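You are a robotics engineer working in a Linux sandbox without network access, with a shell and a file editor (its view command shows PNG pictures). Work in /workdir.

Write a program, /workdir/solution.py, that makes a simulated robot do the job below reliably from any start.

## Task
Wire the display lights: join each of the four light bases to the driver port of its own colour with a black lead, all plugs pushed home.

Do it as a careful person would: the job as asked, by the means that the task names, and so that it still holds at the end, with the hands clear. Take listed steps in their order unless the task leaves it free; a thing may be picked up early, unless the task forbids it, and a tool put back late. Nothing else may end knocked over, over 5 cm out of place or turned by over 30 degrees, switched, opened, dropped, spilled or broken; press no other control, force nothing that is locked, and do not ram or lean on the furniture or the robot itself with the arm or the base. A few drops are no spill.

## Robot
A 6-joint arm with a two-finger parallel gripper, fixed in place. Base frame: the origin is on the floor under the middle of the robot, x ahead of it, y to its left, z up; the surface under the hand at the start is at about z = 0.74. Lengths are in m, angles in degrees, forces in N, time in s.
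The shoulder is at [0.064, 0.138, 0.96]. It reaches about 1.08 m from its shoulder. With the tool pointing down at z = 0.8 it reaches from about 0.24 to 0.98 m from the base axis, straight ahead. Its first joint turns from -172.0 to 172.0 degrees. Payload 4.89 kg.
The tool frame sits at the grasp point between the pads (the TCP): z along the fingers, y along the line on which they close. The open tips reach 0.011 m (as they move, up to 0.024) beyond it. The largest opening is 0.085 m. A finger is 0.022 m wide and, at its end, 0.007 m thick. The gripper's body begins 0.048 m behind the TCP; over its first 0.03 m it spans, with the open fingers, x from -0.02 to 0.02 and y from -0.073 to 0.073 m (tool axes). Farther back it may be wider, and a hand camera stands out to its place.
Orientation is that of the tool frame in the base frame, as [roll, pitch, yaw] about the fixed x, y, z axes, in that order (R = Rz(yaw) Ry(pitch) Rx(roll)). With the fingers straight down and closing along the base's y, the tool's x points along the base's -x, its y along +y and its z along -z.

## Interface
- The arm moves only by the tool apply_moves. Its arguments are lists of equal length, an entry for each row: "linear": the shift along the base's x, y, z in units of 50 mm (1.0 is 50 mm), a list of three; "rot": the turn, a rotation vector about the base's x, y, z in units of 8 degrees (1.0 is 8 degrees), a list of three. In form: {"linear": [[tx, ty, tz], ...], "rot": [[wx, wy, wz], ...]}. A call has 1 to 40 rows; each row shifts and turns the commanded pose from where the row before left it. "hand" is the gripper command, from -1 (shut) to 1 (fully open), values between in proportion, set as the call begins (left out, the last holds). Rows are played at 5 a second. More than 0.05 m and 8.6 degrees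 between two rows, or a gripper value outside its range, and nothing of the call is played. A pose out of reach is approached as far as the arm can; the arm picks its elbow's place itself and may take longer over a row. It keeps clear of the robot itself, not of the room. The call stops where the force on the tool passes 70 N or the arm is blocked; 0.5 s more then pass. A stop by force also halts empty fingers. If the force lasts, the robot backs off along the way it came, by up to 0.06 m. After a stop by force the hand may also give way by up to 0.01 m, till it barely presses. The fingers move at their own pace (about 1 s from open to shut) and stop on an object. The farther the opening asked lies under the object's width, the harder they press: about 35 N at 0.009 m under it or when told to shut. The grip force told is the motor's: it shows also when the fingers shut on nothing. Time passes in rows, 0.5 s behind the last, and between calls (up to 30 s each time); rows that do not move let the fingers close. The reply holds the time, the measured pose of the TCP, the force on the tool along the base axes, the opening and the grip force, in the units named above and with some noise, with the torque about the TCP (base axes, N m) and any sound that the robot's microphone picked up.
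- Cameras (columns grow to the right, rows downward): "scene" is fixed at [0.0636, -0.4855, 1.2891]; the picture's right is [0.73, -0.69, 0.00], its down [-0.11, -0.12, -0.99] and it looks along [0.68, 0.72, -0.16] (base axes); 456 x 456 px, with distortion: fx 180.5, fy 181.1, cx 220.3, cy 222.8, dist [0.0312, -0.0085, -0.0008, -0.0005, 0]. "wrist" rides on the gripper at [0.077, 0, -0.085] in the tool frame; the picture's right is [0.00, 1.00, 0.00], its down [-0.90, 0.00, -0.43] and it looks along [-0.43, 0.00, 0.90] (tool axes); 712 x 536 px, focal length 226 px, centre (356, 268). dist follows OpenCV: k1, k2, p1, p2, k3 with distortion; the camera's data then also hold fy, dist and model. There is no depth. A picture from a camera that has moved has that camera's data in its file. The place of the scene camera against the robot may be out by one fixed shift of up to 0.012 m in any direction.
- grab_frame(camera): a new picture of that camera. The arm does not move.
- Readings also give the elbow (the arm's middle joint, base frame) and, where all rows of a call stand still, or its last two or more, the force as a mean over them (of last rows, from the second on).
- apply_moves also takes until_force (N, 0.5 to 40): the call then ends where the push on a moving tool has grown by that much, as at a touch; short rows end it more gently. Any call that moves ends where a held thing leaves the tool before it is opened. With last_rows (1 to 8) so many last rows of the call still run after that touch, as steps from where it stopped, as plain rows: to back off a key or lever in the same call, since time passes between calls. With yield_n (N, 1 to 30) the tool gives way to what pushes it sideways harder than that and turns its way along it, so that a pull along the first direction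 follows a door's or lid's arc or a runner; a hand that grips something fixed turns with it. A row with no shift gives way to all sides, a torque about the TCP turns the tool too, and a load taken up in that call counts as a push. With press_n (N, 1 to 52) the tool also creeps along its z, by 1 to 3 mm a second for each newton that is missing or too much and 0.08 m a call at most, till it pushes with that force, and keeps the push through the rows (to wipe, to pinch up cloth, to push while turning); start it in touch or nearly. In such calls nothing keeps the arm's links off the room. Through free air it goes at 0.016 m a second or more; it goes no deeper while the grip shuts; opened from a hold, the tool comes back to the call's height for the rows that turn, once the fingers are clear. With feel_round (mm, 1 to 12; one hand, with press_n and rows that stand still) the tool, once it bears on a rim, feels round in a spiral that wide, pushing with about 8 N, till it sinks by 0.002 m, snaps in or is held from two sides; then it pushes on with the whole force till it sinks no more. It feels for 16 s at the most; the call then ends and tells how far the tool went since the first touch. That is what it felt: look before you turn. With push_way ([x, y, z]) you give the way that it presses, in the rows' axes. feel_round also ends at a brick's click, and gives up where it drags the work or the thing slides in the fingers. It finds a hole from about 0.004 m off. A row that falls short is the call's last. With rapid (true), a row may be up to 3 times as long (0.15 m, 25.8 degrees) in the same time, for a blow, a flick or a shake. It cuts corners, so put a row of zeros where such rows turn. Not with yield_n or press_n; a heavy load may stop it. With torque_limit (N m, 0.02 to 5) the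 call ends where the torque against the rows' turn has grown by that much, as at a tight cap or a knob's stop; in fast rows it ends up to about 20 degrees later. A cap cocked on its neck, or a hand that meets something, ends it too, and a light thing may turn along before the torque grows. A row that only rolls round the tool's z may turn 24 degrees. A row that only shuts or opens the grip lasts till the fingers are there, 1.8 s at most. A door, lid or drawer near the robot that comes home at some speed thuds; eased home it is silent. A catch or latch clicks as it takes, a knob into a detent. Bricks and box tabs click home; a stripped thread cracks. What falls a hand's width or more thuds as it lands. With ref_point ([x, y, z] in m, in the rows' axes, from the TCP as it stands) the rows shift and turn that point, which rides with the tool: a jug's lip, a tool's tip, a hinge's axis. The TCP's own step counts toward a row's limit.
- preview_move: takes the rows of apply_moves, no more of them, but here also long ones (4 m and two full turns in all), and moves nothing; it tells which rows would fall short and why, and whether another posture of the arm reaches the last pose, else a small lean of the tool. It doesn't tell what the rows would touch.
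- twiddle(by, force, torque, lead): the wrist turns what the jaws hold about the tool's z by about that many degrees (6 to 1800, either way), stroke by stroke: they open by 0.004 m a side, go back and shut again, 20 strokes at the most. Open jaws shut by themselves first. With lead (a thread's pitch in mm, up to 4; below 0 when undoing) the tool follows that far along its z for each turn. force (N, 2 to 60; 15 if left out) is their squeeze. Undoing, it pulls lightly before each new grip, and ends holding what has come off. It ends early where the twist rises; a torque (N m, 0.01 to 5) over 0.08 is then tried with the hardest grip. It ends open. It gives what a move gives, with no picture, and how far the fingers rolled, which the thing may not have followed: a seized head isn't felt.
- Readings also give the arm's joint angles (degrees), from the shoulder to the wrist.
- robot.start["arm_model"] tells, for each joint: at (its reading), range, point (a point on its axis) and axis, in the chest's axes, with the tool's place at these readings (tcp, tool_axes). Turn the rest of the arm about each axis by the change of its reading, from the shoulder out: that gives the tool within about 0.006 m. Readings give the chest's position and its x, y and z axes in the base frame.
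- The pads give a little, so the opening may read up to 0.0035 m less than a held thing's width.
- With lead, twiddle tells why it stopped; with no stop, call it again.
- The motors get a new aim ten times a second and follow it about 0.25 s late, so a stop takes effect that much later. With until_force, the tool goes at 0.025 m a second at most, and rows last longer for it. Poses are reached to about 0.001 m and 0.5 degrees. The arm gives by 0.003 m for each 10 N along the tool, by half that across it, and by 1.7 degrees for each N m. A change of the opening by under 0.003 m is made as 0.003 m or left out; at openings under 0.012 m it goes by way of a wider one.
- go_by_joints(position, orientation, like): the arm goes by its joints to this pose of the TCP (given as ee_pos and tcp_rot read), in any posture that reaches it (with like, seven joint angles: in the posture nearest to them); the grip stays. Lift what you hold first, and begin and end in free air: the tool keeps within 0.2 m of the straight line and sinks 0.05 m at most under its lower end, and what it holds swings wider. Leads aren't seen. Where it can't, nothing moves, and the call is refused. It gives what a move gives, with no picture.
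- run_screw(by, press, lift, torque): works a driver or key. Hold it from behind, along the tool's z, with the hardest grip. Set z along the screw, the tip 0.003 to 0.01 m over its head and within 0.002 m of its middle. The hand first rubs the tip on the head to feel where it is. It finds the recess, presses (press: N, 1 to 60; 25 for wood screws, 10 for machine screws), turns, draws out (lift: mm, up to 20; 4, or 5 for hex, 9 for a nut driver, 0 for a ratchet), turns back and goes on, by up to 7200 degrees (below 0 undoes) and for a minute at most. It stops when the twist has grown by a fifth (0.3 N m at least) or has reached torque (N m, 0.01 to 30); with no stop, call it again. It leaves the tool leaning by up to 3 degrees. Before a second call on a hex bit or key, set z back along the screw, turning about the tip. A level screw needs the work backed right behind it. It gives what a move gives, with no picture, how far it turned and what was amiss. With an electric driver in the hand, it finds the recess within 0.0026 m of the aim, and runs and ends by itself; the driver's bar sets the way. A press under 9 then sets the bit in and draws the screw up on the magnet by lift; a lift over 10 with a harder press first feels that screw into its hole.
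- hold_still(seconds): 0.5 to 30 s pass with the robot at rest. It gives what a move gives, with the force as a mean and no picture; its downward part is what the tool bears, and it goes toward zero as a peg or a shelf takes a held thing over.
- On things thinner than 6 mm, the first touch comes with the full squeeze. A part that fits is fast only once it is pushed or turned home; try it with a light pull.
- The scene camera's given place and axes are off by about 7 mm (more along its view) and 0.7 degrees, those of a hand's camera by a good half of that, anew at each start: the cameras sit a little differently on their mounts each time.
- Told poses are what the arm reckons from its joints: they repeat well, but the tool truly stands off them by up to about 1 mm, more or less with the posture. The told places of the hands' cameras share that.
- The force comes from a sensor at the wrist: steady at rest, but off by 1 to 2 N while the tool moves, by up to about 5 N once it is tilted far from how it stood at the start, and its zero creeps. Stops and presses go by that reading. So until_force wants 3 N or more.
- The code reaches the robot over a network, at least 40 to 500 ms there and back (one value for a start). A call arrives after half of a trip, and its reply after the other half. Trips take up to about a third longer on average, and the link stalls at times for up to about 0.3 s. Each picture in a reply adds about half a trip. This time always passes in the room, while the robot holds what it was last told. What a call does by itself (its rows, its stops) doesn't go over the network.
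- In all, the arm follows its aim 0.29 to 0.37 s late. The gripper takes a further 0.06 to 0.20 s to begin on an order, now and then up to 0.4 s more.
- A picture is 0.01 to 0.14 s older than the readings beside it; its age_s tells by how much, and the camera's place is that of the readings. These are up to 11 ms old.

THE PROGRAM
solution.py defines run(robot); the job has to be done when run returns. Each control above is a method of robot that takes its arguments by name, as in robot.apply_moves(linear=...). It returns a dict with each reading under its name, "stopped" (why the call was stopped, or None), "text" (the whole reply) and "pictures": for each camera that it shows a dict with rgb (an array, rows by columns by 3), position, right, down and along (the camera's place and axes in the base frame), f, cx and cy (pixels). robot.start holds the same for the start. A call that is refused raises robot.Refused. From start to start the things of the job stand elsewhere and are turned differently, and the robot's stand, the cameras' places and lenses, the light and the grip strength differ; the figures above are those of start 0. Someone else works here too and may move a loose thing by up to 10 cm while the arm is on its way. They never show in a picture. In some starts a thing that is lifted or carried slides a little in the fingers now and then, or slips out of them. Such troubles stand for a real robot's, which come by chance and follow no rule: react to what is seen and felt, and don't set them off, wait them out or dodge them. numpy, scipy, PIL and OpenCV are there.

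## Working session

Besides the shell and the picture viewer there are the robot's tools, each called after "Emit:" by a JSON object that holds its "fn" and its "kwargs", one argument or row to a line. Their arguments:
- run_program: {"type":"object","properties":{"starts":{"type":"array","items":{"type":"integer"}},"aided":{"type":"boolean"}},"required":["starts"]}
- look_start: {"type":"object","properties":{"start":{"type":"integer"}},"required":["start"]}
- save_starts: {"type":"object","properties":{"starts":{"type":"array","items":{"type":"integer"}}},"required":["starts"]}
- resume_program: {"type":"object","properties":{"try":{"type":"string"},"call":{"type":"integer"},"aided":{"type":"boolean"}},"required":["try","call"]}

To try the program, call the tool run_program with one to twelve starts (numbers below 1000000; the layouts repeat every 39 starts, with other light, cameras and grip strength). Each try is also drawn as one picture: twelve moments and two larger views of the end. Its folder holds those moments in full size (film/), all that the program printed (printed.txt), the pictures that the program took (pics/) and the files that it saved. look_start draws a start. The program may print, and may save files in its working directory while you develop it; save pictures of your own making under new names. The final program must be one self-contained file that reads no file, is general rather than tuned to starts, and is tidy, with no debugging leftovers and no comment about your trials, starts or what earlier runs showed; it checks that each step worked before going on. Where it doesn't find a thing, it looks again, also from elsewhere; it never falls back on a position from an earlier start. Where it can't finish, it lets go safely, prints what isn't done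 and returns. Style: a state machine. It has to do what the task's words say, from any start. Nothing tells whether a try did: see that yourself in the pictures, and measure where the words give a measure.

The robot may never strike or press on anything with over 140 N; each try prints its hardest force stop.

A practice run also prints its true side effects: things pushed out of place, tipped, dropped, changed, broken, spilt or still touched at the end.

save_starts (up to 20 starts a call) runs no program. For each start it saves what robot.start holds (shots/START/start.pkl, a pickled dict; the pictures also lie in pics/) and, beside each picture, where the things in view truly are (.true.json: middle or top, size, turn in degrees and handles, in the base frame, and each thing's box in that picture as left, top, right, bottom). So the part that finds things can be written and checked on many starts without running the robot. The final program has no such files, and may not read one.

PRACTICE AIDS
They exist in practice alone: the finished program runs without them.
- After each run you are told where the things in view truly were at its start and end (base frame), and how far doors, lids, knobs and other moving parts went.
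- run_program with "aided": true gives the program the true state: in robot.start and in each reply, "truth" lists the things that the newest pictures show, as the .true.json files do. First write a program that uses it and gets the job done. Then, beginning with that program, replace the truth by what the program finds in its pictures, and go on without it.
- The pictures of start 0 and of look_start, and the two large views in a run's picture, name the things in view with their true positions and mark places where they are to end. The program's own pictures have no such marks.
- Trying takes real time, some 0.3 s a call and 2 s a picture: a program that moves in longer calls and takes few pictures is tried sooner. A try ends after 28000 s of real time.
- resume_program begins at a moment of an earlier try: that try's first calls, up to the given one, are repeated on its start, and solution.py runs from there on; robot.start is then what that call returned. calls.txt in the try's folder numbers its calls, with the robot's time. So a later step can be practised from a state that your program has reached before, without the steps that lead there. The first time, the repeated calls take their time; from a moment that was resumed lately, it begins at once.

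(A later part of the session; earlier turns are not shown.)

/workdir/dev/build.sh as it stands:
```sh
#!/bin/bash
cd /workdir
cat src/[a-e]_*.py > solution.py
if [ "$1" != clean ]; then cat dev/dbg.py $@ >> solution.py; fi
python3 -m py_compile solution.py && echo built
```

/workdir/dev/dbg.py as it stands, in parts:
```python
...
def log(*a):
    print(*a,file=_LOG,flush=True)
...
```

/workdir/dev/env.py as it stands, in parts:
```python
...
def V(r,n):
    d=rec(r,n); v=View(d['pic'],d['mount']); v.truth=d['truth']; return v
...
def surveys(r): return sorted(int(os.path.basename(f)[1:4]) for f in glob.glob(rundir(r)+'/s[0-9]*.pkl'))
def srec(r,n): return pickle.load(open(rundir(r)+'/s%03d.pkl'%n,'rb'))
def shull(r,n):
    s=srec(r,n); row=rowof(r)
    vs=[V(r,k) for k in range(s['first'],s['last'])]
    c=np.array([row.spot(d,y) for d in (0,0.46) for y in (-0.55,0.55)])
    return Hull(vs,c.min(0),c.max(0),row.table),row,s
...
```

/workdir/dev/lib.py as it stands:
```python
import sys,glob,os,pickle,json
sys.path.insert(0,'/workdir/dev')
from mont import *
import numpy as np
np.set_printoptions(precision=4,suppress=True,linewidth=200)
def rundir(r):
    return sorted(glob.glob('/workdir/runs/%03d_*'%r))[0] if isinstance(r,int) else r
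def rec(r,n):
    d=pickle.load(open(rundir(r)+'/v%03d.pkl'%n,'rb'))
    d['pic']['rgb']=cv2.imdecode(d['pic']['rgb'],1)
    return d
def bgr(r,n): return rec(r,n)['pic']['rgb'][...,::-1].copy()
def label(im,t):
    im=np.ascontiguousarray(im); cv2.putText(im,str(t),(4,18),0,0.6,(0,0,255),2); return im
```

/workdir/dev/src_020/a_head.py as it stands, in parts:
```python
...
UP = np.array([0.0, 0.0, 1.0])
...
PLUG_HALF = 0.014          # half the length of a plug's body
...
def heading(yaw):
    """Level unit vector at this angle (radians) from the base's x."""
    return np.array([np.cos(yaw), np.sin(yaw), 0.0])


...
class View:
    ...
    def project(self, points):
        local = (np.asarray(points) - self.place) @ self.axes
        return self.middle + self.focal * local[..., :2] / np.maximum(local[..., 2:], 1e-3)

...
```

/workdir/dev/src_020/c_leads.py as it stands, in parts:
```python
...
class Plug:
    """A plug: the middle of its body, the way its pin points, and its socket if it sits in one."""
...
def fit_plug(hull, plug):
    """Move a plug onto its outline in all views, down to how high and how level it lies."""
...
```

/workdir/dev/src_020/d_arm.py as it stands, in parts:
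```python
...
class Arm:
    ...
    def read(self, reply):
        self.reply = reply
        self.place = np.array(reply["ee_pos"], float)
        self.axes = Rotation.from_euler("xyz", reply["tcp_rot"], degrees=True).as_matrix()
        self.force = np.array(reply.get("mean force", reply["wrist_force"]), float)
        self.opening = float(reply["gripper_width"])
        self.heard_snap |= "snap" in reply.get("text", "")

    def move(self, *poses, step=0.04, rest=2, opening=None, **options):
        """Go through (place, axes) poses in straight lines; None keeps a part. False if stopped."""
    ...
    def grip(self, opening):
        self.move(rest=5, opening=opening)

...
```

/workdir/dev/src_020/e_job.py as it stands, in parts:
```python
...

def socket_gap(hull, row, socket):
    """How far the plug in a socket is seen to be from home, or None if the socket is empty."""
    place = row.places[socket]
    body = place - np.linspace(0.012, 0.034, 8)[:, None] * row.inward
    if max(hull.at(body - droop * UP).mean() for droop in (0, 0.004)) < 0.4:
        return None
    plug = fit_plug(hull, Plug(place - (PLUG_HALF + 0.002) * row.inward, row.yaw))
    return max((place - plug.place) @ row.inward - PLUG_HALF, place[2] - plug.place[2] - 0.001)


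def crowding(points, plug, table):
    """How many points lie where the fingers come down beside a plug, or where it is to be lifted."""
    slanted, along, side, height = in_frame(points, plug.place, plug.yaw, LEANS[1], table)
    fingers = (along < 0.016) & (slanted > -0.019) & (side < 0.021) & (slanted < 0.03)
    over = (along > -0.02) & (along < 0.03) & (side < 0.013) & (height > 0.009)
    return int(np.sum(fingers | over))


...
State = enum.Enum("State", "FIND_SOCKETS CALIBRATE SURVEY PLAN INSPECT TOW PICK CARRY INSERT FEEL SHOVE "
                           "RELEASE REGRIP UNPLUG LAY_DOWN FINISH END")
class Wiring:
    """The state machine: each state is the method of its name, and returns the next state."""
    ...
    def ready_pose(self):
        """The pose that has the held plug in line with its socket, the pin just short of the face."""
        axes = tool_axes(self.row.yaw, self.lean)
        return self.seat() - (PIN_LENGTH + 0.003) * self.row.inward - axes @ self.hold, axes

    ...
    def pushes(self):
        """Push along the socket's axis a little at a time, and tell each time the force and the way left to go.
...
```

Emit:
{"fn": "run_program", "kwargs": {
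  "starts": [141,181,221,262,302,342,382,422,462,502,542,582]
}}

```text
start 141: the program ran to its end; ended at 886 s after 428 calls; force stops 0; side effects: none; picture: runs/021_start141/film.png
truly, at the start (base frame, m): black lead middle [0.535, 0.231, 0.743]; lead plug middle [0.588, 0.334, 0.746], turned -69.0 degrees; lead plug middle [0.669, 0.235, 0.746], turned -59.0 degrees; black lead middle [0.543, 0.223, 0.742]; lead plug middle [0.663, 0.286, 0.746], turned -84.0 degrees; lead plug middle [0.641, 0.162, 0.746], turned -90.0 degrees; black lead middle [0.552, 0.045, 0.743]; lead plug middle [0.653, 0.121, 0.746], turned -83.0 degrees; lead plug middle [0.667, -0.002, 0.746], turned -81.0 degrees; black lead middle [0.593, -0.051, 0.742]; lead plug middle [0.687, 0.032, 0.746], turned -77.0 degrees; lead plug middle [0.713, -0.089, 0.746], turned -78.0 degrees
truly, at the end (base frame, m): black lead middle [0.66, 0.325, 0.759]; lead plug middle [0.755, 0.44, 0.78], turned -90.0 degrees; lead plug middle [0.755, 0.213, 0.78], turned -90.0 degrees; black lead middle [0.654, 0.223, 0.757]; lead plug middle [0.755, 0.32, 0.78], turned -90.0 degrees; lead plug middle [0.755, 0.129, 0.78], turned -90.0 degrees; black lead middle [0.653, 0.075, 0.762]; lead plug middle [0.754, 0.171, 0.78], turned -90.0 degrees; lead plug middle [0.756, -0.02, 0.78], turned -90.0 degrees; black lead middle [0.659, -0.026, 0.759]; lead plug middle [0.754, 0.087, 0.78], turned -90.0 degrees; lead plug middle [0.756, -0.14, 0.78], turned -90.0 degrees
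All four leads are plugged in.

start 181: the program ran to its end; ended at 849 s after 450 calls; force stops 0; side effects: none; picture: runs/021_start181/film.png
truly, at the start (base frame, m): black lead middle [0.64, 0.46, 0.742]; lead plug middle [0.725, 0.553, 0.746], turned -72.0 degrees; lead plug middle [0.763, 0.435, 0.746], turned -72.0 degrees; black lead middle [0.568, 0.236, 0.743]; lead plug middle [0.688, 0.274, 0.746], turned -102.0 degrees; lead plug middle [0.662, 0.153, 0.746], turned -103.0 degrees; black lead middle [0.657, 0.135, 0.742]; lead plug middle [0.777, 0.173, 0.746], turned -102.0 degrees; lead plug middle [0.751, 0.052, 0.746], turned -102.0 degrees; black lead middle [0.588, -0.016, 0.742]; lead plug middle [0.652, 0.092, 0.746], turned -60.0 degrees; lead plug middle [0.713, -0.016, 0.746], turned -60.0 degrees
truly, at the end (base frame, m): black lead middle [0.71, 0.377, 0.759]; lead plug middle [0.805, 0.49, 0.78], turned -90.0 degrees; lead plug middle [0.806, 0.263, 0.78], turned -90.0 degrees; black lead middle [0.704, 0.274, 0.758]; lead plug middle [0.805, 0.37, 0.78], turned -90.0 degrees; lead plug middle [0.804, 0.179, 0.779], turned -90.0 degrees; black lead middle [0.709, 0.024, 0.759]; lead plug middle [0.805, 0.137, 0.78], turned -90.0 degrees; lead plug middle [0.804, -0.09, 0.78], turned -91.0 degrees; black lead middle [0.704, 0.128, 0.759]; lead plug middle [0.804, 0.221, 0.78], turned -90.0 degrees; lead plug middle [0.806, 0.03, 0.78], turned -91.0 degrees
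All four leads are plugged in.

start 221: the program ran to its end; ended at 764 s after 423 calls; force stops 0; side effects: none; picture: runs/021_start221/film.png
truly, at the start (base frame, m): black lead middle [0.616, 0.389, 0.742]; lead plug middle [0.733, 0.435, 0.746], turned -98.0 degrees; lead plug middle [0.715, 0.312, 0.746], turned -98.0 degrees; black lead middle [0.571, 0.118, 0.743]; lead plug middle [0.695, 0.138, 0.746], turned -110.0 degrees; lead plug middle [0.652, 0.023, 0.746], turned -112.0 degrees; black lead middle [0.638, 0.051, 0.742]; lead plug middle [0.76, 0.08, 0.746], turned -106.0 degrees; lead plug middle [0.726, -0.039, 0.746], turned -106.0 degrees; black lead middle [0.639, -0.123, 0.742]; lead plug middle [0.764, -0.117, 0.746], turned -117.0 degrees; lead plug middle [0.707, -0.228, 0.746], turned -117.0 degrees
truly, at the end (base frame, m): black lead middle [0.709, 0.277, 0.759]; lead plug middle [0.805, 0.39, 0.78], turned -90.0 degrees; lead plug middle [0.805, 0.163, 0.78], turned -91.0 degrees; black lead middle [0.704, 0.173, 0.757]; lead plug middle [0.805, 0.27, 0.78], turned -90.0 degrees; lead plug middle [0.805, 0.079, 0.78], turned -90.0 degrees; black lead middle [0.704, 0.025, 0.758]; lead plug middle [0.805, 0.121, 0.779], turned -91.0 degrees; lead plug middle [0.806, -0.07, 0.78], turned -90.0 degrees; black lead middle [0.709, -0.077, 0.76]; lead plug middle [0.804, 0.037, 0.78], turned -90.0 degrees; lead plug middle [0.805, -0.19, 0.78], turned -91.0 degrees
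All four leads are plugged in.

start 262: the program ran to its end; ended at 900 s after 429 calls; force stops 0; side effects: none; picture: runs/021_start262/film.png
truly, at the start (base frame, m): black lead middle [0.496, 0.334, 0.743]; lead plug middle [0.584, 0.423, 0.746], turned -74.0 degrees; lead plug middle [0.618, 0.303, 0.746], turned -74.0 degrees; black lead middle [0.668, 0.317, 0.743]; lead plug middle [0.78, 0.402, 0.746], turned -97.0 degrees; lead plug middle [0.764, 0.28, 0.746], turned -97.0 degrees; black lead middle [0.608, 0.118, 0.742]; lead plug middle [0.707, 0.194, 0.746], turned -82.0 degrees; lead plug middle [0.724, 0.071, 0.746], turned -82.0 degrees; black lead middle [0.663, -0.081, 0.742]; lead plug middle [0.781, -0.039, 0.746], turned -100.0 degrees; lead plug middle [0.759, -0.161, 0.746], turned -100.0 degrees
truly, at the end (base frame, m): black lead middle [0.705, 0.278, 0.76]; lead plug middle [0.805, 0.37, 0.78], turned -90.0 degrees; lead plug middle [0.806, 0.179, 0.78], turned -90.0 degrees; black lead middle [0.714, 0.357, 0.76]; lead plug middle [0.805, 0.49, 0.78], turned -90.0 degrees; lead plug middle [0.805, 0.263, 0.78], turned -91.0 degrees; black lead middle [0.705, 0.127, 0.758]; lead plug middle [0.806, 0.221, 0.78], turned -90.0 degrees; lead plug middle [0.805, 0.03, 0.78], turned -90.0 degrees; black lead middle [0.709, 0.024, 0.76]; lead plug middle [0.804, 0.137, 0.781], turned -90.0 degrees; lead plug middle [0.805, -0.09, 0.78], turned -90.0 degrees
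All four leads are plugged in.

start 302: the program ran to its end; ended at 825 s after 450 calls; force stops 0; side effects: none; picture: runs/021_start302/film.png
truly, at the start (base frame, m): black lead middle [0.605, 0.412, 0.742]; lead plug middle [0.651, 0.529, 0.746], turned -51.0 degrees; lead plug middle [0.729, 0.432, 0.746], turned -51.0 degrees; black lead middle [0.626, 0.171, 0.743]; lead plug middle [0.741, 0.222, 0.746], turned -95.0 degrees; lead plug middle [0.728, 0.099, 0.746], turned -96.0 degrees; black lead middle [0.639, 0.254, 0.742]; lead plug middle [0.764, 0.262, 0.746], turned -116.0 degrees; lead plug middle [0.71, 0.151, 0.746], turned -116.0 degrees; black lead middle [0.622, -0.037, 0.742]; lead plug middle [0.735, 0.018, 0.746], turned -94.0 degrees; lead plug middle [0.727, -0.106, 0.746], turned -94.0 degrees
truly, at the end (base frame, m): black lead middle [0.709, 0.377, 0.759]; lead plug middle [0.804, 0.49, 0.78], turned -90.0 degrees; lead plug middle [0.804, 0.263, 0.78], turned -91.0 degrees; black lead middle [0.704, 0.125, 0.76]; lead plug middle [0.804, 0.221, 0.779], turned -89.0 degrees; lead plug middle [0.806, 0.03, 0.781], turned -90.0 degrees; black lead middle [0.704, 0.273, 0.757]; lead plug middle [0.805, 0.37, 0.78], turned -90.0 degrees; lead plug middle [0.804, 0.179, 0.78], turned -90.0 degrees; black lead middle [0.709, 0.024, 0.758]; lead plug middle [0.805, 0.137, 0.78], turned -90.0 degrees; lead plug middle [0.805, -0.09, 0.779], turned -91.0 degrees
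All four leads are plugged in.

start 342: the program ran to its end; ended at 704 s after 401 calls; force stops 0; side effects: none; picture: runs/021_start342/film.png
truly, at the start (base frame, m): black lead middle [0.721, 0.474, 0.742]; lead plug middle [0.831, 0.535, 0.746], turned -90.0 degrees; lead plug middle [0.83, 0.411, 0.746], turned -90.0 degrees; black lead middle [0.646, 0.136, 0.743]; lead plug middle [0.77, 0.113, 0.746], turned -74.0 degrees; black lead middle [0.713, 0.103, 0.742]; lead plug middle [0.821, 0.038, 0.746], turned -91.0 degrees; black lead middle [0.634, -0.081, 0.742]; lead plug middle [0.741, -0.014, 0.746], turned -87.0 degrees; lead plug middle [0.746, -0.138, 0.746], turned -87.0 degrees
truly, at the end (base frame, m): black lead middle [0.759, 0.377, 0.759]; lead plug middle [0.855, 0.49, 0.78], turned -90.0 degrees; lead plug middle [0.854, 0.263, 0.78], turned -90.0 degrees; black lead middle [0.753, 0.274, 0.759]; lead plug middle [0.855, 0.37, 0.779], turned -91.0 degrees; lead plug middle [0.854, 0.179, 0.78], turned -90.0 degrees; black lead middle [0.754, 0.125, 0.758]; lead plug middle [0.854, 0.221, 0.78], turned -90.0 degrees; lead plug middle [0.855, 0.03, 0.78], turned -90.0 degrees; black lead middle [0.759, 0.023, 0.76]; lead plug middle [0.855, 0.137, 0.779], turned -90.0 degrees; lead plug middle [0.855, -0.09, 0.78], turned -90.0 degrees
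All four leads are plugged in.

start 382: the program ran to its end; ended at 881 s after 457 calls; force stops 0; side effects: none; picture: runs/021_start382/film.png
truly, at the start (base frame, m): black lead middle [0.57, 0.338, 0.742]; lead plug middle [0.63, 0.448, 0.746], turned -58.0 degrees; lead plug middle [0.695, 0.342, 0.746], turned -58.0 degrees; black lead middle [0.539, 0.29, 0.743]; lead plug middle [0.628, 0.379, 0.746], turned -72.0 degrees; lead plug middle [0.659, 0.26, 0.746], turned -75.0 degrees; black lead middle [0.521, 0.218, 0.744]; lead plug middle [0.611, 0.312, 0.746], turned -73.0 degrees; lead plug middle [0.641, 0.181, 0.746], turned -76.0 degrees; black lead middle [0.562, -0.024, 0.742]; lead plug middle [0.637, 0.077, 0.746], turned -66.0 degrees; lead plug middle [0.687, -0.037, 0.746], turned -66.0 degrees
truly, at the end (base frame, m): black lead middle [0.664, 0.41, 0.761]; lead plug middle [0.756, 0.54, 0.78], turned -90.0 degrees; lead plug middle [0.755, 0.313, 0.78], turned -90.0 degrees; black lead middle [0.662, 0.349, 0.76]; lead plug middle [0.755, 0.42, 0.78], turned -90.0 degrees; lead plug middle [0.756, 0.229, 0.78], turned -91.0 degrees; black lead middle [0.654, 0.178, 0.759]; lead plug middle [0.755, 0.271, 0.78], turned -90.0 degrees; lead plug middle [0.755, 0.08, 0.78], turned -91.0 degrees; black lead middle [0.659, 0.074, 0.759]; lead plug middle [0.755, 0.187, 0.78], turned -91.0 degrees; lead plug middle [0.754, -0.04, 0.78], turned -91.0 degrees
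All four leads are plugged in.

start 422: the program ran to its end; ended at 810 s after 440 calls; force stops 0; side effects: none; picture: runs/021_start422/film.png
truly, at the start (base frame, m): black lead middle [0.661, 0.295, 0.743]; lead plug middle [0.777, 0.344, 0.746], turned -97.0 degrees; lead plug middle [0.762, 0.221, 0.746], turned -97.0 degrees; black lead middle [0.643, 0.251, 0.742]; lead plug middle [0.765, 0.28, 0.746], turned -106.0 degrees; lead plug middle [0.731, 0.161, 0.746], turned -106.0 degrees; black lead middle [0.605, 0.033, 0.742]; lead plug middle [0.668, 0.142, 0.746], turned -60.0 degrees; black lead middle [0.598, -0.118, 0.742]; lead plug middle [0.694, -0.038, 0.746], turned -79.0 degrees; lead plug middle [0.717, -0.159, 0.746], turned -79.0 degrees
truly, at the end (base frame, m): black lead middle [0.709, 0.327, 0.759]; lead plug middle [0.805, 0.44, 0.78], turned -90.0 degrees; lead plug middle [0.805, 0.213, 0.78], turned -91.0 degrees; black lead middle [0.704, 0.223, 0.758]; lead plug middle [0.805, 0.32, 0.78], turned -90.0 degrees; lead plug middle [0.805, 0.129, 0.78], turned -90.0 degrees; black lead middle [0.704, 0.077, 0.76]; lead plug middle [0.805, 0.171, 0.78], turned -90.0 degrees; lead plug middle [0.805, -0.02, 0.781], turned -90.0 degrees; black lead middle [0.709, -0.028, 0.76]; lead plug middle [0.805, 0.087, 0.78], turned -89.0 degrees; lead plug middle [0.804, -0.14, 0.78], turned -91.0 degrees
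All four leads are plugged in.

start 462: the program ran to its end; ended at 793 s after 399 calls; force stops 0; side effects: none; picture: runs/021_start462/film.png
truly, at the start (base frame, m): black lead middle [0.657, 0.453, 0.742]; lead plug middle [0.74, 0.548, 0.746], turned -71.0 degrees; lead plug middle [0.78, 0.43, 0.746], turned -71.0 degrees; black lead middle [0.65, 0.267, 0.742]; lead plug middle [0.726, 0.367, 0.746], turned -66.0 degrees; lead plug middle [0.775, 0.254, 0.746], turned -66.0 degrees; black lead middle [0.686, 0.088, 0.742]; lead plug middle [0.773, 0.178, 0.746], turned -73.0 degrees; lead plug middle [0.808, 0.059, 0.746], turned -74.0 degrees; black lead middle [0.637, -0.023, 0.743]; lead plug middle [0.715, 0.075, 0.746], turned -66.0 degrees; lead plug middle [0.762, -0.039, 0.746], turned -68.0 degrees
truly, at the end (base frame, m): black lead middle [0.759, 0.377, 0.76]; lead plug middle [0.855, 0.49, 0.78], turned -90.0 degrees; lead plug middle [0.854, 0.263, 0.78], turned -90.0 degrees; black lead middle [0.754, 0.276, 0.759]; lead plug middle [0.855, 0.37, 0.78], turned -90.0 degrees; lead plug middle [0.854, 0.179, 0.78], turned -91.0 degrees; black lead middle [0.754, 0.127, 0.758]; lead plug middle [0.854, 0.221, 0.78], turned -90.0 degrees; lead plug middle [0.855, 0.03, 0.78], turned -90.0 degrees; black lead middle [0.759, 0.023, 0.759]; lead plug middle [0.855, 0.137, 0.78], turned -89.0 degrees; lead plug middle [0.854, -0.09, 0.78], turned -90.0 degrees
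All four leads are plugged in.

start 502: the program ran to its end; ended at 928 s after 457 calls; force stops 0; side effects: none; picture: runs/021_start502/film.png
truly, at the start (base frame, m): black lead middle [0.623, -0.026, 0.742]; lead plug middle [0.743, 0.009, 0.746], turned -103.0 degrees; lead plug middle [0.715, -0.112, 0.746], turned -103.0 degrees; black lead middle [0.636, -0.094, 0.743]; lead plug middle [0.749, -0.04, 0.746], turned -95.0 degrees; lead plug middle [0.74, -0.164, 0.746], turned -94.0 degrees; black lead middle [0.629, -0.271, 0.743]; lead plug middle [0.747, -0.227, 0.746], turned -99.0 degrees; lead plug middle [0.727, -0.349, 0.746], turned -98.0 degrees; black lead middle [0.647, -0.37, 0.742]; lead plug middle [0.759, -0.313, 0.746], turned -93.0 degrees; lead plug middle [0.753, -0.437, 0.746], turned -93.0 degrees
truly, at the end (base frame, m): black lead middle [0.709, -0.024, 0.759]; lead plug middle [0.805, 0.09, 0.779], turned -91.0 degrees; lead plug middle [0.805, -0.137, 0.78], turned -91.0 degrees; black lead middle [0.704, -0.124, 0.76]; lead plug middle [0.806, -0.03, 0.78], turned -90.0 degrees; lead plug middle [0.805, -0.221, 0.78], turned -91.0 degrees; black lead middle [0.704, -0.276, 0.759]; lead plug middle [0.805, -0.179, 0.78], turned -90.0 degrees; lead plug middle [0.805, -0.37, 0.78], turned -90.0 degrees; black lead middle [0.709, -0.375, 0.758]; lead plug middle [0.804, -0.263, 0.78], turned -90.0 degrees; lead plug middle [0.804, -0.49, 0.78], turned -90.0 degrees
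All four leads are plugged in.

start 542: the program ran to its end; ended at 823 s after 453 calls; force stops 0; side effects: none; picture: runs/021_start542/film.png
truly, at the start (base frame, m): black lead middle [0.595, 0.389, 0.743]; lead plug middle [0.721, 0.396, 0.746], turned -118.0 degrees; lead plug middle [0.663, 0.285, 0.746], turned -113.0 degrees; black lead middle [0.644, 0.178, 0.742]; lead plug middle [0.749, 0.247, 0.746], turned -86.0 degrees; lead plug middle [0.757, 0.123, 0.746], turned -86.0 degrees; black lead middle [0.628, 0.27, 0.743]; lead plug middle [0.753, 0.287, 0.746], turned -112.0 degrees; lead plug middle [0.706, 0.173, 0.746], turned -113.0 degrees; black lead middle [0.577, 0.034, 0.742]; lead plug middle [0.685, 0.097, 0.746], turned -89.0 degrees; lead plug middle [0.686, -0.027, 0.746], turned -89.0 degrees
truly, at the end (base frame, m): black lead middle [0.71, 0.376, 0.759]; lead plug middle [0.804, 0.49, 0.78], turned -90.0 degrees; lead plug middle [0.806, 0.263, 0.78], turned -90.0 degrees; black lead middle [0.704, 0.126, 0.757]; lead plug middle [0.805, 0.221, 0.78], turned -90.0 degrees; lead plug middle [0.805, 0.03, 0.779], turned -90.0 degrees; black lead middle [0.708, 0.285, 0.761]; lead plug middle [0.805, 0.37, 0.781], turned -90.0 degrees; lead plug middle [0.805, 0.179, 0.78], turned -90.0 degrees; black lead middle [0.709, 0.025, 0.76]; lead plug middle [0.805, 0.137, 0.78], turned -90.0 degrees; lead plug middle [0.805, -0.09, 0.78], turned -90.0 degrees
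All four leads are plugged in.

start 582: the program ran to its end; ended at 898 s after 467 calls; force stops 0; side effects: none; picture: runs/021_start582/film.png
truly, at the start (base frame, m): black lead middle [0.618, 0.362, 0.743]; lead plug middle [0.737, 0.4, 0.746], turned -102.0 degrees; lead plug middle [0.712, 0.279, 0.746], turned -102.0 degrees; black lead middle [0.624, 0.256, 0.742]; lead plug middle [0.719, 0.338, 0.746], turned -79.0 degrees; lead plug middle [0.744, 0.216, 0.746], turned -79.0 degrees; black lead middle [0.632, 0.123, 0.742]; lead plug middle [0.751, 0.163, 0.746], turned -101.0 degrees; black lead middle [0.565, 0.046, 0.743]; lead plug middle [0.664, 0.123, 0.746], turned -81.0 degrees; lead plug middle [0.681, 0.001, 0.746], turned -82.0 degrees
truly, at the end (base frame, m): black lead middle [0.709, 0.375, 0.76]; lead plug middle [0.805, 0.489, 0.78], turned -90.0 degrees; lead plug middle [0.806, 0.263, 0.78], turned -91.0 degrees; black lead middle [0.704, 0.278, 0.759]; lead plug middle [0.805, 0.37, 0.781], turned -91.0 degrees; lead plug middle [0.804, 0.179, 0.78], turned -91.0 degrees; black lead middle [0.704, 0.123, 0.759]; lead plug middle [0.805, 0.221, 0.78], turned -90.0 degrees; lead plug middle [0.805, 0.03, 0.779], turned -90.0 degrees; black lead middle [0.709, 0.024, 0.759]; lead plug middle [0.804, 0.136, 0.78], turned -89.0 degrees; lead plug middle [0.805, -0.09, 0.779], turned -90.0 degrees
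All four leads are plugged in.
```

```bash
cd /workdir; python3 dev/rep.py 021; grep -h "^< CALIBRATE" runs/02[01]_*/log.txt | grep -o "\[(.*)\]" | sort | uniq -c; ls runs/021_start502/film
```

```text
021_start141 FCsipcnR sipcnR sipcnR sipcnR sipcnR siTOWsipcnR sipcnR sipcnR send 
   off -0.5 grip 27.9 15/0.6 20/0.1 11/0.7 10/-0.0 16/-0.0 10/1.4 17/1.1 21/0.0 leads 4444444444 stops [] []
021_start181 FCsipcnR sipcnR siTOWsipcnR sipcnR sipcnR sipcnR siTOWsipcnR sipcnR send 
   off -0.1 grip 33.8 10/0.7 16/1.3 14/1.8 14/1.0 10/0.3 20/-0.5 11/1.4 11/0.9 leads 44444444444 stops [] []
021_start221 FCsipcnR sipcnR sipcnR siTOWsipcnR sipcnR sipcnR sipcnR sipcnR send 
   off -0.2 grip 38.9 15/0.5 9/1.6 10/-0.3 23/0.9 10/1.5 16/0.4 15/-0.4 9/1.8 leads 4444444444 stops [] []
021_start262 FCsipcnR sipcnR sipcnR sipcnR sipcnR sipcnR sipcnR siTOWsipcnR send 
   off 1.2 grip 24.8 12/1.0 17/0.6 10/-0.2 13/0.2 15/0.5 21/-1.5 14/1.0 17/-0.3 leads 4444444444 stops [] []
021_start302 FCsipcnR sipcnR sipcnR sipcnR sipcnR siTOWsipcnSHOVER sipcnR sipcnR send 
   off 0.8 grip 25.0 15/1.3 22/-0.8 19/1.0 15/0.4 20/0.7 24/-3.8 18/6.2 10/1.9 9/1.7 leads 4444444444 stops [] []
021_start342 FCsipcnR sipcnR sipcnR sipcnR sipcnR sipcnR sipcnR sipcnR send 
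   off 1.1 grip 38.2 16/0.5 11/1.0 11/0.6 16/1.2 10/1.8 14/1.4 11/0.9 17/0.4 leads 444444444 stops [] []
021_start382 FCsipcnR sipcnR sipcnR sipcnR sipcnR sipcnR siTOWsipcnR siTOWsipcnR send 
   off 0.7 grip 31.7 20/1.1 11/-0.5 19/0.9 14/0.8 8/1.0 14/0.7 17/0.8 18/1.3 leads 44444444444 stops [] []
021_start422 FCsipcnR sipcnR sipcnR sipcnR sipcnR sipcnR siTOWsipcnR sipcnSHOVER send 
   off -0.4 grip 25.3 18/-0.1 22/-2.7 13/-0.0 11/0.2 13/1.1 12/0.1 15/1.0 26/-2.6 18/6.3 leads 4444444444 stops [] []
021_start462 FCsipcnR sipcnR sipcnR sipcnR sipcnR sipcnR sipcnR sipcnR send 
   off 1.2 grip 41.0 13/1.1 19/0.7 12/1.9 11/0.6 18/1.5 15/1.4 19/1.0 17/1.6 leads 444444444 stops [] []
021_start502 FCsipcnR sipcnR sipcnR sipcnR sipcnR siTOWsTOWsipcnR sipcnR sipcnR send 
   off -0.1 grip 25.5 9/1.0 18/0.2 9/-0.3 17/1.1 12/0.2 8/1.7 20/-2.3 15/0.6 leads 44444444444 stops [] []
021_start542 FCsipcnR sipcnR sipcnR sipcnR sipcnR siTOWsipcnR siTOWsipcnR sipcnR send 
   off 0.2 grip 32.0 13/0.8 20/1.1 14/-0.1 10/1.3 11/1.2 21/-0.6 8/0.7 18/0.7 leads 44444444444 stops [] []
021_start582 FCsipcnR sipcnR sipcnR sipcnR sipcnSHOVER sipcnR sipcnR siTOWsiTOWsipcnR send 
   off 0.3 grip 35.8 20/-0.8 16/1.1 14/1.1 17/-0.4 23/-2.5 24/5.2 10/1.1 10/1.1 16/1.3 leads 44444444444 stops [] []
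     22 [(0, 2), (1, 4), (3, 6), (5, 7)]
00_0s.png
01_37s.png
02_67s.png
03_108s.png
04_166s.png
05_210s.png
06_303s.png
07_377s.png
08_534s.png
09_734s.png
10_815s.png
11_928s.png
```

View /workdir/runs/021_start502/film.png

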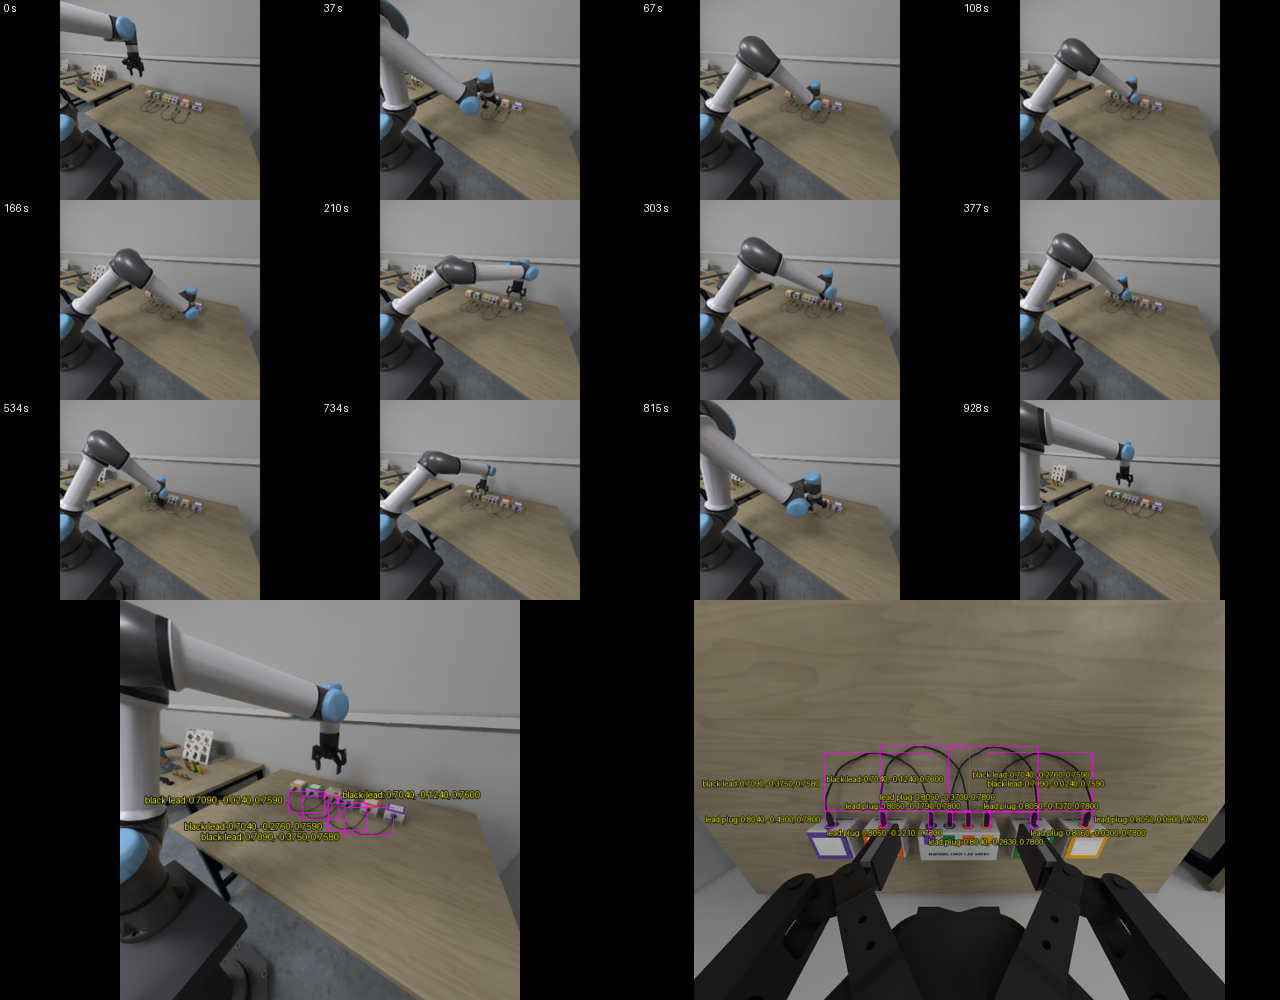

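```bash
cd /workdir && cat > dev/t5.py <<'E'
exec(open('/workdir/dev/env.py').read())
for r in sorted(glob.glob('/workdir/runs/014*')+glob.glob('/workdir/runs/02[01]*')):
    S=[srec(r,n) for n in surveys(r)]; out=[]
    for i,(a,b) in enumerate(zip(S,S[1:])):
        B=[l for l in b['leads'] if all(e[3] is None for e in l['ends'])]
        A=[l for l in a['leads'] if all(e[3] is None for e in l['ends'])]
        for lb in B:
            pb=np.array([e[0] for e in lb['ends']])
            best=min([np.linalg.norm(np.array([e[0] for e in la['ends']])[::w]-pb,axis=1) for la in A for w in(1,-1)],key=sum,default=None)
            if best is not None and best.min()>0.012: out.append((i,np.round(best*1000)))
    print(r[-12:],out)
E
python3 dev/t5.py | grep -v "\[\]$"
cat > dev/f1.py <<'E'

# fault injection
FAULTS={1:'drop',3:'low',4:'wrongspot',6:'back',7:'ahead',8:'stuck',10:'side'}
_P=[0]
_pick=Wiring.pick; _carry=Wiring.carry; _insert=Wiring.insert
def pick(w):
    _P[0]+=1; f=FAULTS.get(_P[0]); log('FAULT',f)
    if f=='wrongspot': w.plug=Plug(w.plug.place+0.008*heading(w.plug.yaw+np.pi/2),w.plug.yaw)
    r=_pick(w)
    if r==State.CARRY:
        d=dict(low=0.0038*UP,back=0.004*heading(w.plug.yaw),ahead=-0.004*heading(w.plug.yaw)).get(f)
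        if d is not None: w.hold=w.hold+w.arm.axes.T@d
        if f=='side': w.offset+=0.0035
    return r
def carry(w):
    f=FAULTS.get(_P[0])
    if f=='drop':
        a=w.arm; ready,axes=w.ready_pose()
        a.move((a.aim+0.065*UP,None),((a.aim+ready)/2+0.05*UP,axes),step=0.008); a.grip(0.02); a.grip(0)
    if f=='turn':
        w.resting=Plug(w.resting.place-0.03*w.row.inward,TURN); w.arm.move((w.arm.aim+0.065*UP,None),step=0.008); return State.LAY_DOWN
    return _carry(w)
def insert(w):
    if FAULTS.get(_P[0])=='stuck':
        w.tried.add(w.socket); w.arm.heard_snap=False
        for push,gap in w.pushes():
            if gap<0.005: return State.RELEASE
    return _insert(w)
Wiring.pick,Wiring.carry,Wiring.insert=pick,carry,insert
MOST_ROUNDS=26
E
dev/build.sh dev/f1.py; rm -rf runs/*/pics
```

```text
built
```

Emit:
{"fn": "run_program", "kwargs": {
  "starts": [37,38,0],
  "aided": true
}}

```text
start 37: the program ran to its end; ended at 1324 s after 658 calls; force stops 0; side effects: none; picture: runs/022_start37/film.png
truly, at the start (base frame, m): black lead middle [0.588, 0.35, 0.743]; lead plug middle [0.698, 0.409, 0.746], turned -91.0 degrees; lead plug middle [0.696, 0.286, 0.746], turned -93.0 degrees; black lead middle [0.634, 0.285, 0.742]; lead plug middle [0.741, 0.35, 0.746], turned -88.0 degrees; lead plug middle [0.745, 0.226, 0.746], turned -88.0 degrees; black lead middle [0.676, 0.101, 0.742]; lead plug middle [0.787, 0.16, 0.746], turned -92.0 degrees; lead plug middle [0.783, 0.036, 0.746], turned -92.0 degrees; black lead middle [0.621, -0.105, 0.742]; lead plug middle [0.694, -0.003, 0.746], turned -65.0 degrees; lead plug middle [0.746, -0.115, 0.746], turned -65.0 degrees
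truly, at the end (base frame, m): black lead middle [0.754, 0.268, 0.759]; lead plug middle [0.855, 0.37, 0.779], turned -91.0 degrees; lead plug middle [0.855, 0.179, 0.78], turned -91.0 degrees; black lead middle [0.759, 0.375, 0.758]; lead plug middle [0.855, 0.49, 0.779], turned -89.0 degrees; lead plug middle [0.855, 0.263, 0.78], turned -91.0 degrees; black lead middle [0.754, 0.125, 0.758]; lead plug middle [0.854, 0.221, 0.78], turned -90.0 degrees; lead plug middle [0.855, 0.03, 0.78], turned -90.0 degrees; black lead middle [0.759, 0.022, 0.76]; lead plug middle [0.856, 0.137, 0.78], turned -90.0 degrees; lead plug middle [0.855, -0.09, 0.78], turned -91.0 degrees
All four leads are plugged in.

start 38: the program ran to its end; ended at 1362 s after 698 calls; force stops 0; side effects: none; picture: runs/022_start38/film.png
truly, at the start (base frame, m): black lead middle [0.593, 0.415, 0.743]; lead plug middle [0.711, 0.456, 0.746], turned -100.0 degrees; lead plug middle [0.69, 0.335, 0.746], turned -101.0 degrees; black lead middle [0.617, 0.322, 0.743]; lead plug middle [0.714, 0.401, 0.746], turned -81.0 degrees; lead plug middle [0.735, 0.279, 0.746], turned -81.0 degrees; black lead middle [0.666, 0.256, 0.742]; lead plug middle [0.778, 0.313, 0.746], turned -93.0 degrees; lead plug middle [0.772, 0.189, 0.746], turned -93.0 degrees; black lead middle [0.693, -0.112, 0.742]; lead plug middle [0.775, -0.017, 0.746], turned -70.0 degrees; lead plug middle [0.817, -0.134, 0.746], turned -70.0 degrees
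truly, at the end (base frame, m): black lead middle [0.71, 0.425, 0.759]; lead plug middle [0.805, 0.539, 0.78], turned -89.0 degrees; lead plug middle [0.806, 0.313, 0.78], turned -91.0 degrees; black lead middle [0.707, 0.319, 0.759]; lead plug middle [0.805, 0.419, 0.779], turned -90.0 degrees; lead plug middle [0.805, 0.229, 0.78], turned -90.0 degrees; black lead middle [0.704, 0.176, 0.757]; lead plug middle [0.804, 0.271, 0.78], turned -90.0 degrees; lead plug middle [0.805, 0.08, 0.779], turned -90.0 degrees; black lead middle [0.709, 0.074, 0.76]; lead plug middle [0.805, 0.187, 0.78], turned -91.0 degrees; lead plug middle [0.804, -0.04, 0.78], turned -91.0 degrees
All four leads are plugged in.

start 0: the program ran to its end; ended at 1537 s after 748 calls; force stops 0; side effects: none; picture: runs/022_start0/film.png
truly, at the start (base frame, m): black lead middle [0.613, 0.347, 0.742]; lead plug middle [0.684, 0.451, 0.746], turned -64.0 degrees; lead plug middle [0.738, 0.339, 0.746], turned -64.0 degrees; black lead middle [0.67, 0.285, 0.746]; lead plug middle [0.799, 0.284, 0.746], turned -123.0 degrees; lead plug middle [0.731, 0.181, 0.746], turned -123.0 degrees; black lead middle [0.674, 0.162, 0.742]; lead plug middle [0.774, 0.238, 0.746], turned -82.0 degrees; lead plug middle [0.79, 0.115, 0.746], turned -82.0 degrees; black lead middle [0.683, -0.047, 0.742]; lead plug middle [0.791, 0.017, 0.746], turned -89.0 degrees; lead plug middle [0.793, -0.107, 0.746], turned -89.0 degrees
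truly, at the end (base frame, m): black lead middle [0.759, 0.426, 0.759]; lead plug middle [0.854, 0.539, 0.78], turned -90.0 degrees; lead plug middle [0.854, 0.313, 0.78], turned -91.0 degrees; black lead middle [0.756, 0.312, 0.759]; lead plug middle [0.855, 0.42, 0.78], turned -90.0 degrees; lead plug middle [0.855, 0.229, 0.78], turned -90.0 degrees; black lead middle [0.754, 0.178, 0.759]; lead plug middle [0.855, 0.271, 0.78], turned -90.0 degrees; lead plug middle [0.855, 0.08, 0.78], turned -91.0 degrees; black lead middle [0.759, 0.073, 0.76]; lead plug middle [0.855, 0.187, 0.779], turned -91.0 degrees; lead plug middle [0.855, -0.04, 0.781], turned -90.0 degrees
All four leads are plugged in.
```

```bash
cd /workdir; python3 dev/rep.py 022; for r in 37 38 0; do echo == $r; grep "^FAULT\|^< \(INSERT\|SHOVE\|PICK\|REGRIP\|UNPLUG\|CARRY [SL]\)" runs/022_start$r/log.txt | sed 's/ v[0-9-]* cpu[0-9.]*//; s/([^)]*)//' | tr '\n' '|' | cut -c1-2600; echo; done
```

```text
022_start0 FCsipcsipcnR sipcnFEELnFEELnFEELnR siTOWsiTOWsipsiTOWsipcnR sipcnSHOVER sipcnR sREGRIPUNPLUGLAYsipcR sREGRIPUNPLUGLAYsipcnR sipcnFEELnR sipcnR sipcnR send 
   off 0.3 grip 35.1 20/0.6 16/9.4 15/9.5 16/9.5 22/-0.3 14/1.2 11/-2.2 5/7.7 10/4.7 17/0.9 14/9.1 12/0.3 21/-0.6 18/0.1 leads 444444444444444444 stops ['come_down'] ['heard: pop']
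022_start37 FCsipcsipcnR sipcnFEELnFEELnFEELnR sipsiTOWsipcnR sipcnR sipcnFEELnFEELnR sipcR sREGRIPUNPLUGLAYsipcnR siTOWsipcnFEELnR sipcnR send 
   off -0.1 grip 30.0 12/0.1 14/9.0 16/9.1 13/9.0 21/-0.9 24/-3.3 11/-2.8 15/8.0 14/8.2 14/4.9 11/-0.1 17/9.2 12/0.8 12/0.5 leads 444444444444444 stops ['come_down'] ['heard: thud']
022_start38 FCsipcsipcnR sipcnFEELnFEELnFEELnR sipsiTOWsipcnR sipcnR sipcnFEELnFEELnFEELnFEELnR siTOWsipcR sREGRIPUNPLUGLAYsipcnR siTOWsipcnR sipcnR send 
   off -0.8 grip 31.0 21/-1.2 14/9.2 16/9.0 15/8.7 15/-0.4 20/-0.3 12/-4.0 14/8.2 15/8.3 15/8.0 14/10.9 19/2.2 19/0.7 11/0.6 11/1.0 leads 4444434344444444 stops ['come_down'] ['heard: thud']
== 37
FAULT drop|< PICK CARRY  -> 5|< CARRY SURVEY |FAULT None|< PICK CARRY  -> 5|< INSERT RELEASE gap=0.1 off=-0.3 snap=True|FAULT low|< PICK CARRY  -> 7|< INSERT FEEL gap=9.0 off=-0.1 snap=False|< INSERT FEEL gap=9.1 off=-1.2 snap=False|< INSERT FEEL gap=9.0 off=1.9 snap=False|< INSERT RELEASE gap=-0.9 off=-0.2 snap=True|FAULT wrongspot|< PICK SURVEY  -> 1|FAULT None|< PICK CARRY  -> 1|< INSERT RELEASE gap=-3.3 off=-0.4 snap=True|FAULT back|< PICK CARRY  -> 4|< INSERT RELEASE gap=-2.8 off=-0.4 snap=True|FAULT ahead|< PICK CARRY  -> 0|< INSERT FEEL gap=8.0 off=-0.1 snap=False|< INSERT FEEL gap=8.2 off=-0.3 snap=False|< INSERT RELEASE gap=4.9 off=0.1 snap=True|FAULT stuck|< PICK CARRY  -> 2|< REGRIP UNPLUG |< UNPLUG LAY_DOWN |FAULT None|< PICK CARRY  -> 2|< INSERT RELEASE gap=-0.1 off=-0.4 snap=True|FAULT side|< PICK CARRY  -> 3|< INSERT FEEL gap=9.2 off=2.8 snap=False|< INSERT RELEASE gap=0.8 off=0.1 snap=True|FAULT None|< PICK CARRY  -> 6|< INSERT RELEASE gap=0.5 off=-0.1 snap=True|

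== 38
FAULT drop|< PICK CARRY  -> 4|< CARRY SURVEY |FAULT None|< PICK CARRY  -> 4|< INSERT RELEASE gap=-1.2 off=-1.4 snap=True|FAULT low|< PICK CARRY  -> 1|< INSERT FEEL gap=9.2 off=-0.8 snap=False|< INSERT FEEL gap=9.0 off=-2.7 snap=False|< INSERT FEEL gap=8.7 off=0.7 snap=False|< INSERT RELEASE gap=-0.4 off=-1.2 snap=True|FAULT wrongspot|< PICK SURVEY  -> 5|FAULT None|< PICK CARRY  -> 5|< INSERT RELEASE gap=-0.3 off=-1.1 snap=True|FAULT back|< PICK CARRY  -> 7|< INSERT RELEASE gap=-4.0 off=-1.0 snap=True|FAULT ahead|< PICK CARRY  -> 6|< INSERT FEEL gap=8.2 off=-1.1 snap=False|< INSERT FEEL gap=8.3 off=-1.3 snap=False|< INSERT FEEL gap=8.0 off=-0.9 snap=False|< INSERT FEEL gap=10.9 off=-1.2 snap=False|< INSERT RELEASE gap=2.2 off=-1.1 snap=True|FAULT stuck|< PICK CARRY  -> 3|< REGRIP UNPLUG |< UNPLUG LAY_DOWN |FAULT None|< PICK CARRY  -> 3|< INSERT RELEASE gap=0.7 off=-1.2 snap=True|FAULT side|< PICK CARRY  -> 0|< INSERT RELEASE gap=0.6 off=-0.5 snap=True|FAULT None|< PICK CARRY  -> 2|< INSERT RELEASE gap=1.0 off=-0.8 snap=True|

== 0
FAULT drop|< PICK CARRY  -> 3|< CARRY SURVEY |FAULT None|< PICK CARRY  -> 3|< INSERT RELEASE gap=0.6 off=0.3 snap=True|FAULT low|< PICK CARRY  -> 6|< INSERT FEEL gap=9.4 off=1.2 snap=False|< INSERT FEEL gap=9.5 off=-0.7 snap=False|< INSERT FEEL gap=9.5 off=2.4 snap=False|< INSERT RELEASE gap=-0.3 off=-0.0 snap=True|FAULT wrongspot|< PICK SURVEY  -> 5|FAULT None|< PICK CARRY  -> 5|< INSERT RELEASE gap=1.2 off=-0.0 snap=True|FAULT back|< PICK CARRY  -> 7|< INSERT SHOVE gap=-2.2 off=-0.0 snap=False|< SHOVE RELEASE gap=7.7 off=0.7 snap=True|FAULT ahead|< PICK CARRY  -> 4|< INSERT RELEASE gap=4.7 off=-0.0 snap=True|< REGRIP UNPLUG |< UNPLUG LAY_DOWN |FAULT stuck|< PICK CARRY  -> 6|< REGRIP UNPLUG |< UNPLUG LAY_DOWN |FAULT None|< PICK CARRY  ->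 6|< INSERT RELEASE gap=0.9 off=-0.1 snap=True|FAULT side|< PICK CARRY  -> 1|< INSERT FEEL gap=9.1 off=3.3 snap=False|< INSERT RELEASE gap=0.3 off=0.6 snap=True|FAULT None|< PICK CARRY  -> 0|< INSERT RELEASE gap=-0.6 off=0.3 snap=True|FAULT None|< PICK CARRY  -> 2|< INSERT RELEASE gap=0.1 off=0.3 snap=True|
```

```bash
cd /workdir && grep "^FAULT\|^< \(SURVEY\|PLAN\|REGRIP\|TOW\)" runs/022_start0/log.txt | sed -n 17,32p | cut -c1-620
```

```text
< PLAN INSPECT v61-60 cpu0.0 (0.6566 0.3302 0.7448 y22 p0 s0.38 kNone) -> 5
FAULT wrongspot
< SURVEY PLAN v65-71 cpu9.5 home [3, 6] stuck [] [(0.8545 0.2290 0.7792 y0 p0 s1.00 k3) (0.8545 0.4200 0.7792 y0 p0 s1.00 k6) c-20.2 m110.2] [(0.7917 -0.1064 0.7453 y1 p1 s0.42 kNone) (0.7897 0.0172 0.7452 y0 p0 s0.40 kNone) c6.6 m83.4] [(0.6819 0.4499 0.7448 y23 p0 s0.40 kNone) (0.6569 0.3309 0.7452 y24 p0 s0.39 kNone) c8.2 m81.8] [(0.7887 0.1156 0.7451 y8 p-1 s0.40 kNone) (0.7113 0.2063 0.7452 y6 p0 s0.38 kNone) c9.3 m80.7]
< PLAN INSPECT v72-71 cpu0.0 (0.6569 0.3309 0.7452 y24 p0 s0.39 kNone) -> 5
< TOW SURVEY v72-71 cpu0.4 (0.6569 0.3309 0.7452 y24 p0 s0.39 kNone) -> 5
< SURVEY PLAN v72-78 cpu7.9 home [3, 6] stuck [] [(0.8545 0.2290 0.7792 y0 p0 s1.00 k3) (0.8545 0.4200 0.7792 y0 p0 s1.00 k6) c-20.3 m110.3] [(0.7918 -0.1067 0.7454 y0 p-1 s0.42 kNone) (0.7897 0.0171 0.7454 y0 p0 s0.42 kNone) c5.7 m84.3] [(0.6810 0.4489 0.7450 y20 p0 s0.40 kNone) (0.6311 0.3070 0.7452 y13 p0 s0.38 kNone) c6.6 m83.4] [(0.7886 0.1155 0.7452 y8 p0 s0.40 kNone) (0.7115 0.2063 0.7453 y6 p0 s0.38 kNone) c7.9 m82.1]
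< PLAN INSPECT v79-78 cpu0.0 (0.6311 0.3070 0.7452 y13 p0 s0.38 kNone) -> 5
FAULT None
< SURVEY PLAN v83-89 cpu8.5 home [3, 6, 5] stuck [] [(0.8545 0.2290 0.7792 y0 p0 s1.00 k3) (0.8545 0.4200 0.7792 y0 p0 s1.00 k6) c-19.9 m59.1] [(0.7896 0.0172 0.7454 y0 p0 s0.42 kNone) (0.7917 -0.1066 0.7454 y0 p0 s0.41 kNone) c7.0 m83.0] [(0.7884 0.1155 0.7452 y8 p0 s0.39 kNone) (0.7116 0.2063 0.7453 y6 p0 s0.37 kNone) c7.5 m82.5] [(0.8545 0.3131 0.7792 y0 p0 s1.00 k5) (0.6845 0.4539 0.7449 y42 p0 s0.37 kNone) c7.7 m59.1]
< PLAN INSPECT v90-89 cpu0.0 (0.6845 0.4539 0.7449 y42 p0 s0.37 kNone) -> 7
FAULT back
< SURVEY PLAN v94-100 cpu7.9 home [3, 6, 5, 7] stuck [] [(0.8545 0.2290 0.7792 y0 p0 s1.00 k3) (0.8545 0.4200 0.7792 y0 p0 s1.00 k6) c-21.4 m93.3] [(0.8545 0.3131 0.7792 y0 p0 s1.00 k5) (0.8545 0.5400 0.7792 y0 p0 s1.00 k7) c-19.5 m93.3] [(0.7917 -0.1066 0.7453 y0 p0 s0.43 kNone) (0.7896 0.0170 0.7453 y0 p0 s0.41 kNone) c6.5 m83.5] [(0.7884 0.1154 0.7452 y8 p0 s0.39 kNone) (0.7114 0.2062 0.7453 y6 p0 s0.38 kNone) c7.6 m82.4]
< PLAN INSPECT v101-100 cpu0.0 (0.7114 0.2062 0.7453 y6 p0 s0.38 kNone) -> 4
FAULT ahead
< SURVEY PLAN v105-111 cpu10.8 home [3, 5, 7, 4] stuck [6] [(0.8545 0.2290 0.7792 y0 p0 s1.00 k3) (0.8545 0.4200 0.7792 y0 p0 s1.00 k6) c-20.2 m54.6] [(0.8545 0.3131 0.7792 y0 p0 s1.00 k5) (0.8545 0.5400 0.7792 y0 p0 s1.00 k7) c-19.1 m93.9] [(0.7897 0.0173 0.7454 y0 p0 s0.44 kNone) (0.7918 -0.1067 0.7450 y0 p0 s0.42 kNone) c5.2 m84.8] [(0.8546 0.2712 0.7792 y0 p0 s1.00 k4) (0.7903 0.1153 0.7452 y-6 p0 s0.41 kNone) c8.6 m54.6]
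< PLAN REGRIP v112-111 cpu0.0 (0.7119 0.2064 0.7452 y6 p0 s0.00 kNone) -> 6
```

```bash
cd /workdir && cat > dev/t4.py <<'E'
exec(open('/workdir/dev/env.py').read())
s=open('/workdir/src/e_job.py').read(); exec(s[s.index('def socket_gap'):s.index('def crowding')])
r='/workdir/runs/022_start0'
for n in (94,105):
    H,row,s=shull(r,n)
    print(n,[None if (g:=socket_gap(H,row,k)) is None else round(float(g)*1000,1) for k in range(8)])
    p=fit_plug(H,Plug(row.places[6]-(PLUG_HALF+0.002)*row.inward,row.yaw)); print(p.place,np.degrees([p.yaw,p.pitch]),p.score,row.places[6])
    print([t['centre'] for t in V(r,n+3).truth if t['name']=='lead plug'])
ims=[]
for k in range(105,112):
    v=V(r,k); u=v.project(p.place).astype(int); im=bgr(r,k); im=cv2.copyMakeBorder(im,60,60,60,60,0)
    if (u<0).any() or u[0]>711 or u[1]>535: continue
    c=cv2.resize(im[u[1]+30:u[1]+90,u[0]+30:u[0]+90],None,fx=5,fy=5,interpolation=cv2.INTER_CUBIC); ims.append(label(c,k))
cv2.imwrite('/workdir/dev/v.png',np.hstack(ims))
E
python3 dev/t4.py
```

```text
94 [None, None, None, -0.9, None, 1.8, 0.2, 1.1]
[0.8547 0.4203 0.778 ] [ 5.1777 -3.9776] 0.22926681330690651 [0.8685 0.42   0.7792]
[[0.854, 0.54, 0.78], [0.854, 0.313, 0.78], [0.855, 0.42, 0.779], [0.855, 0.229, 0.78], [0.713, 0.206, 0.746], [0.79, 0.115, 0.746], [0.791, 0.017, 0.746], [0.793, -0.107, 0.746]]
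105 [None, None, None, -1.3, 0.8, 1.0, 2.7, 1.3]
[0.8518 0.4196 0.7782] [ 0.2525 -1.6639] 0.10645001321140013 [0.8685 0.42   0.7792]
[[0.854, 0.54, 0.78], [0.854, 0.313, 0.78], [0.855, 0.42, 0.779], [0.855, 0.229, 0.78], [0.855, 0.271, 0.78], [0.792, 0.115, 0.746], [0.791, 0.017, 0.746], [0.793, -0.107, 0.746]]
```

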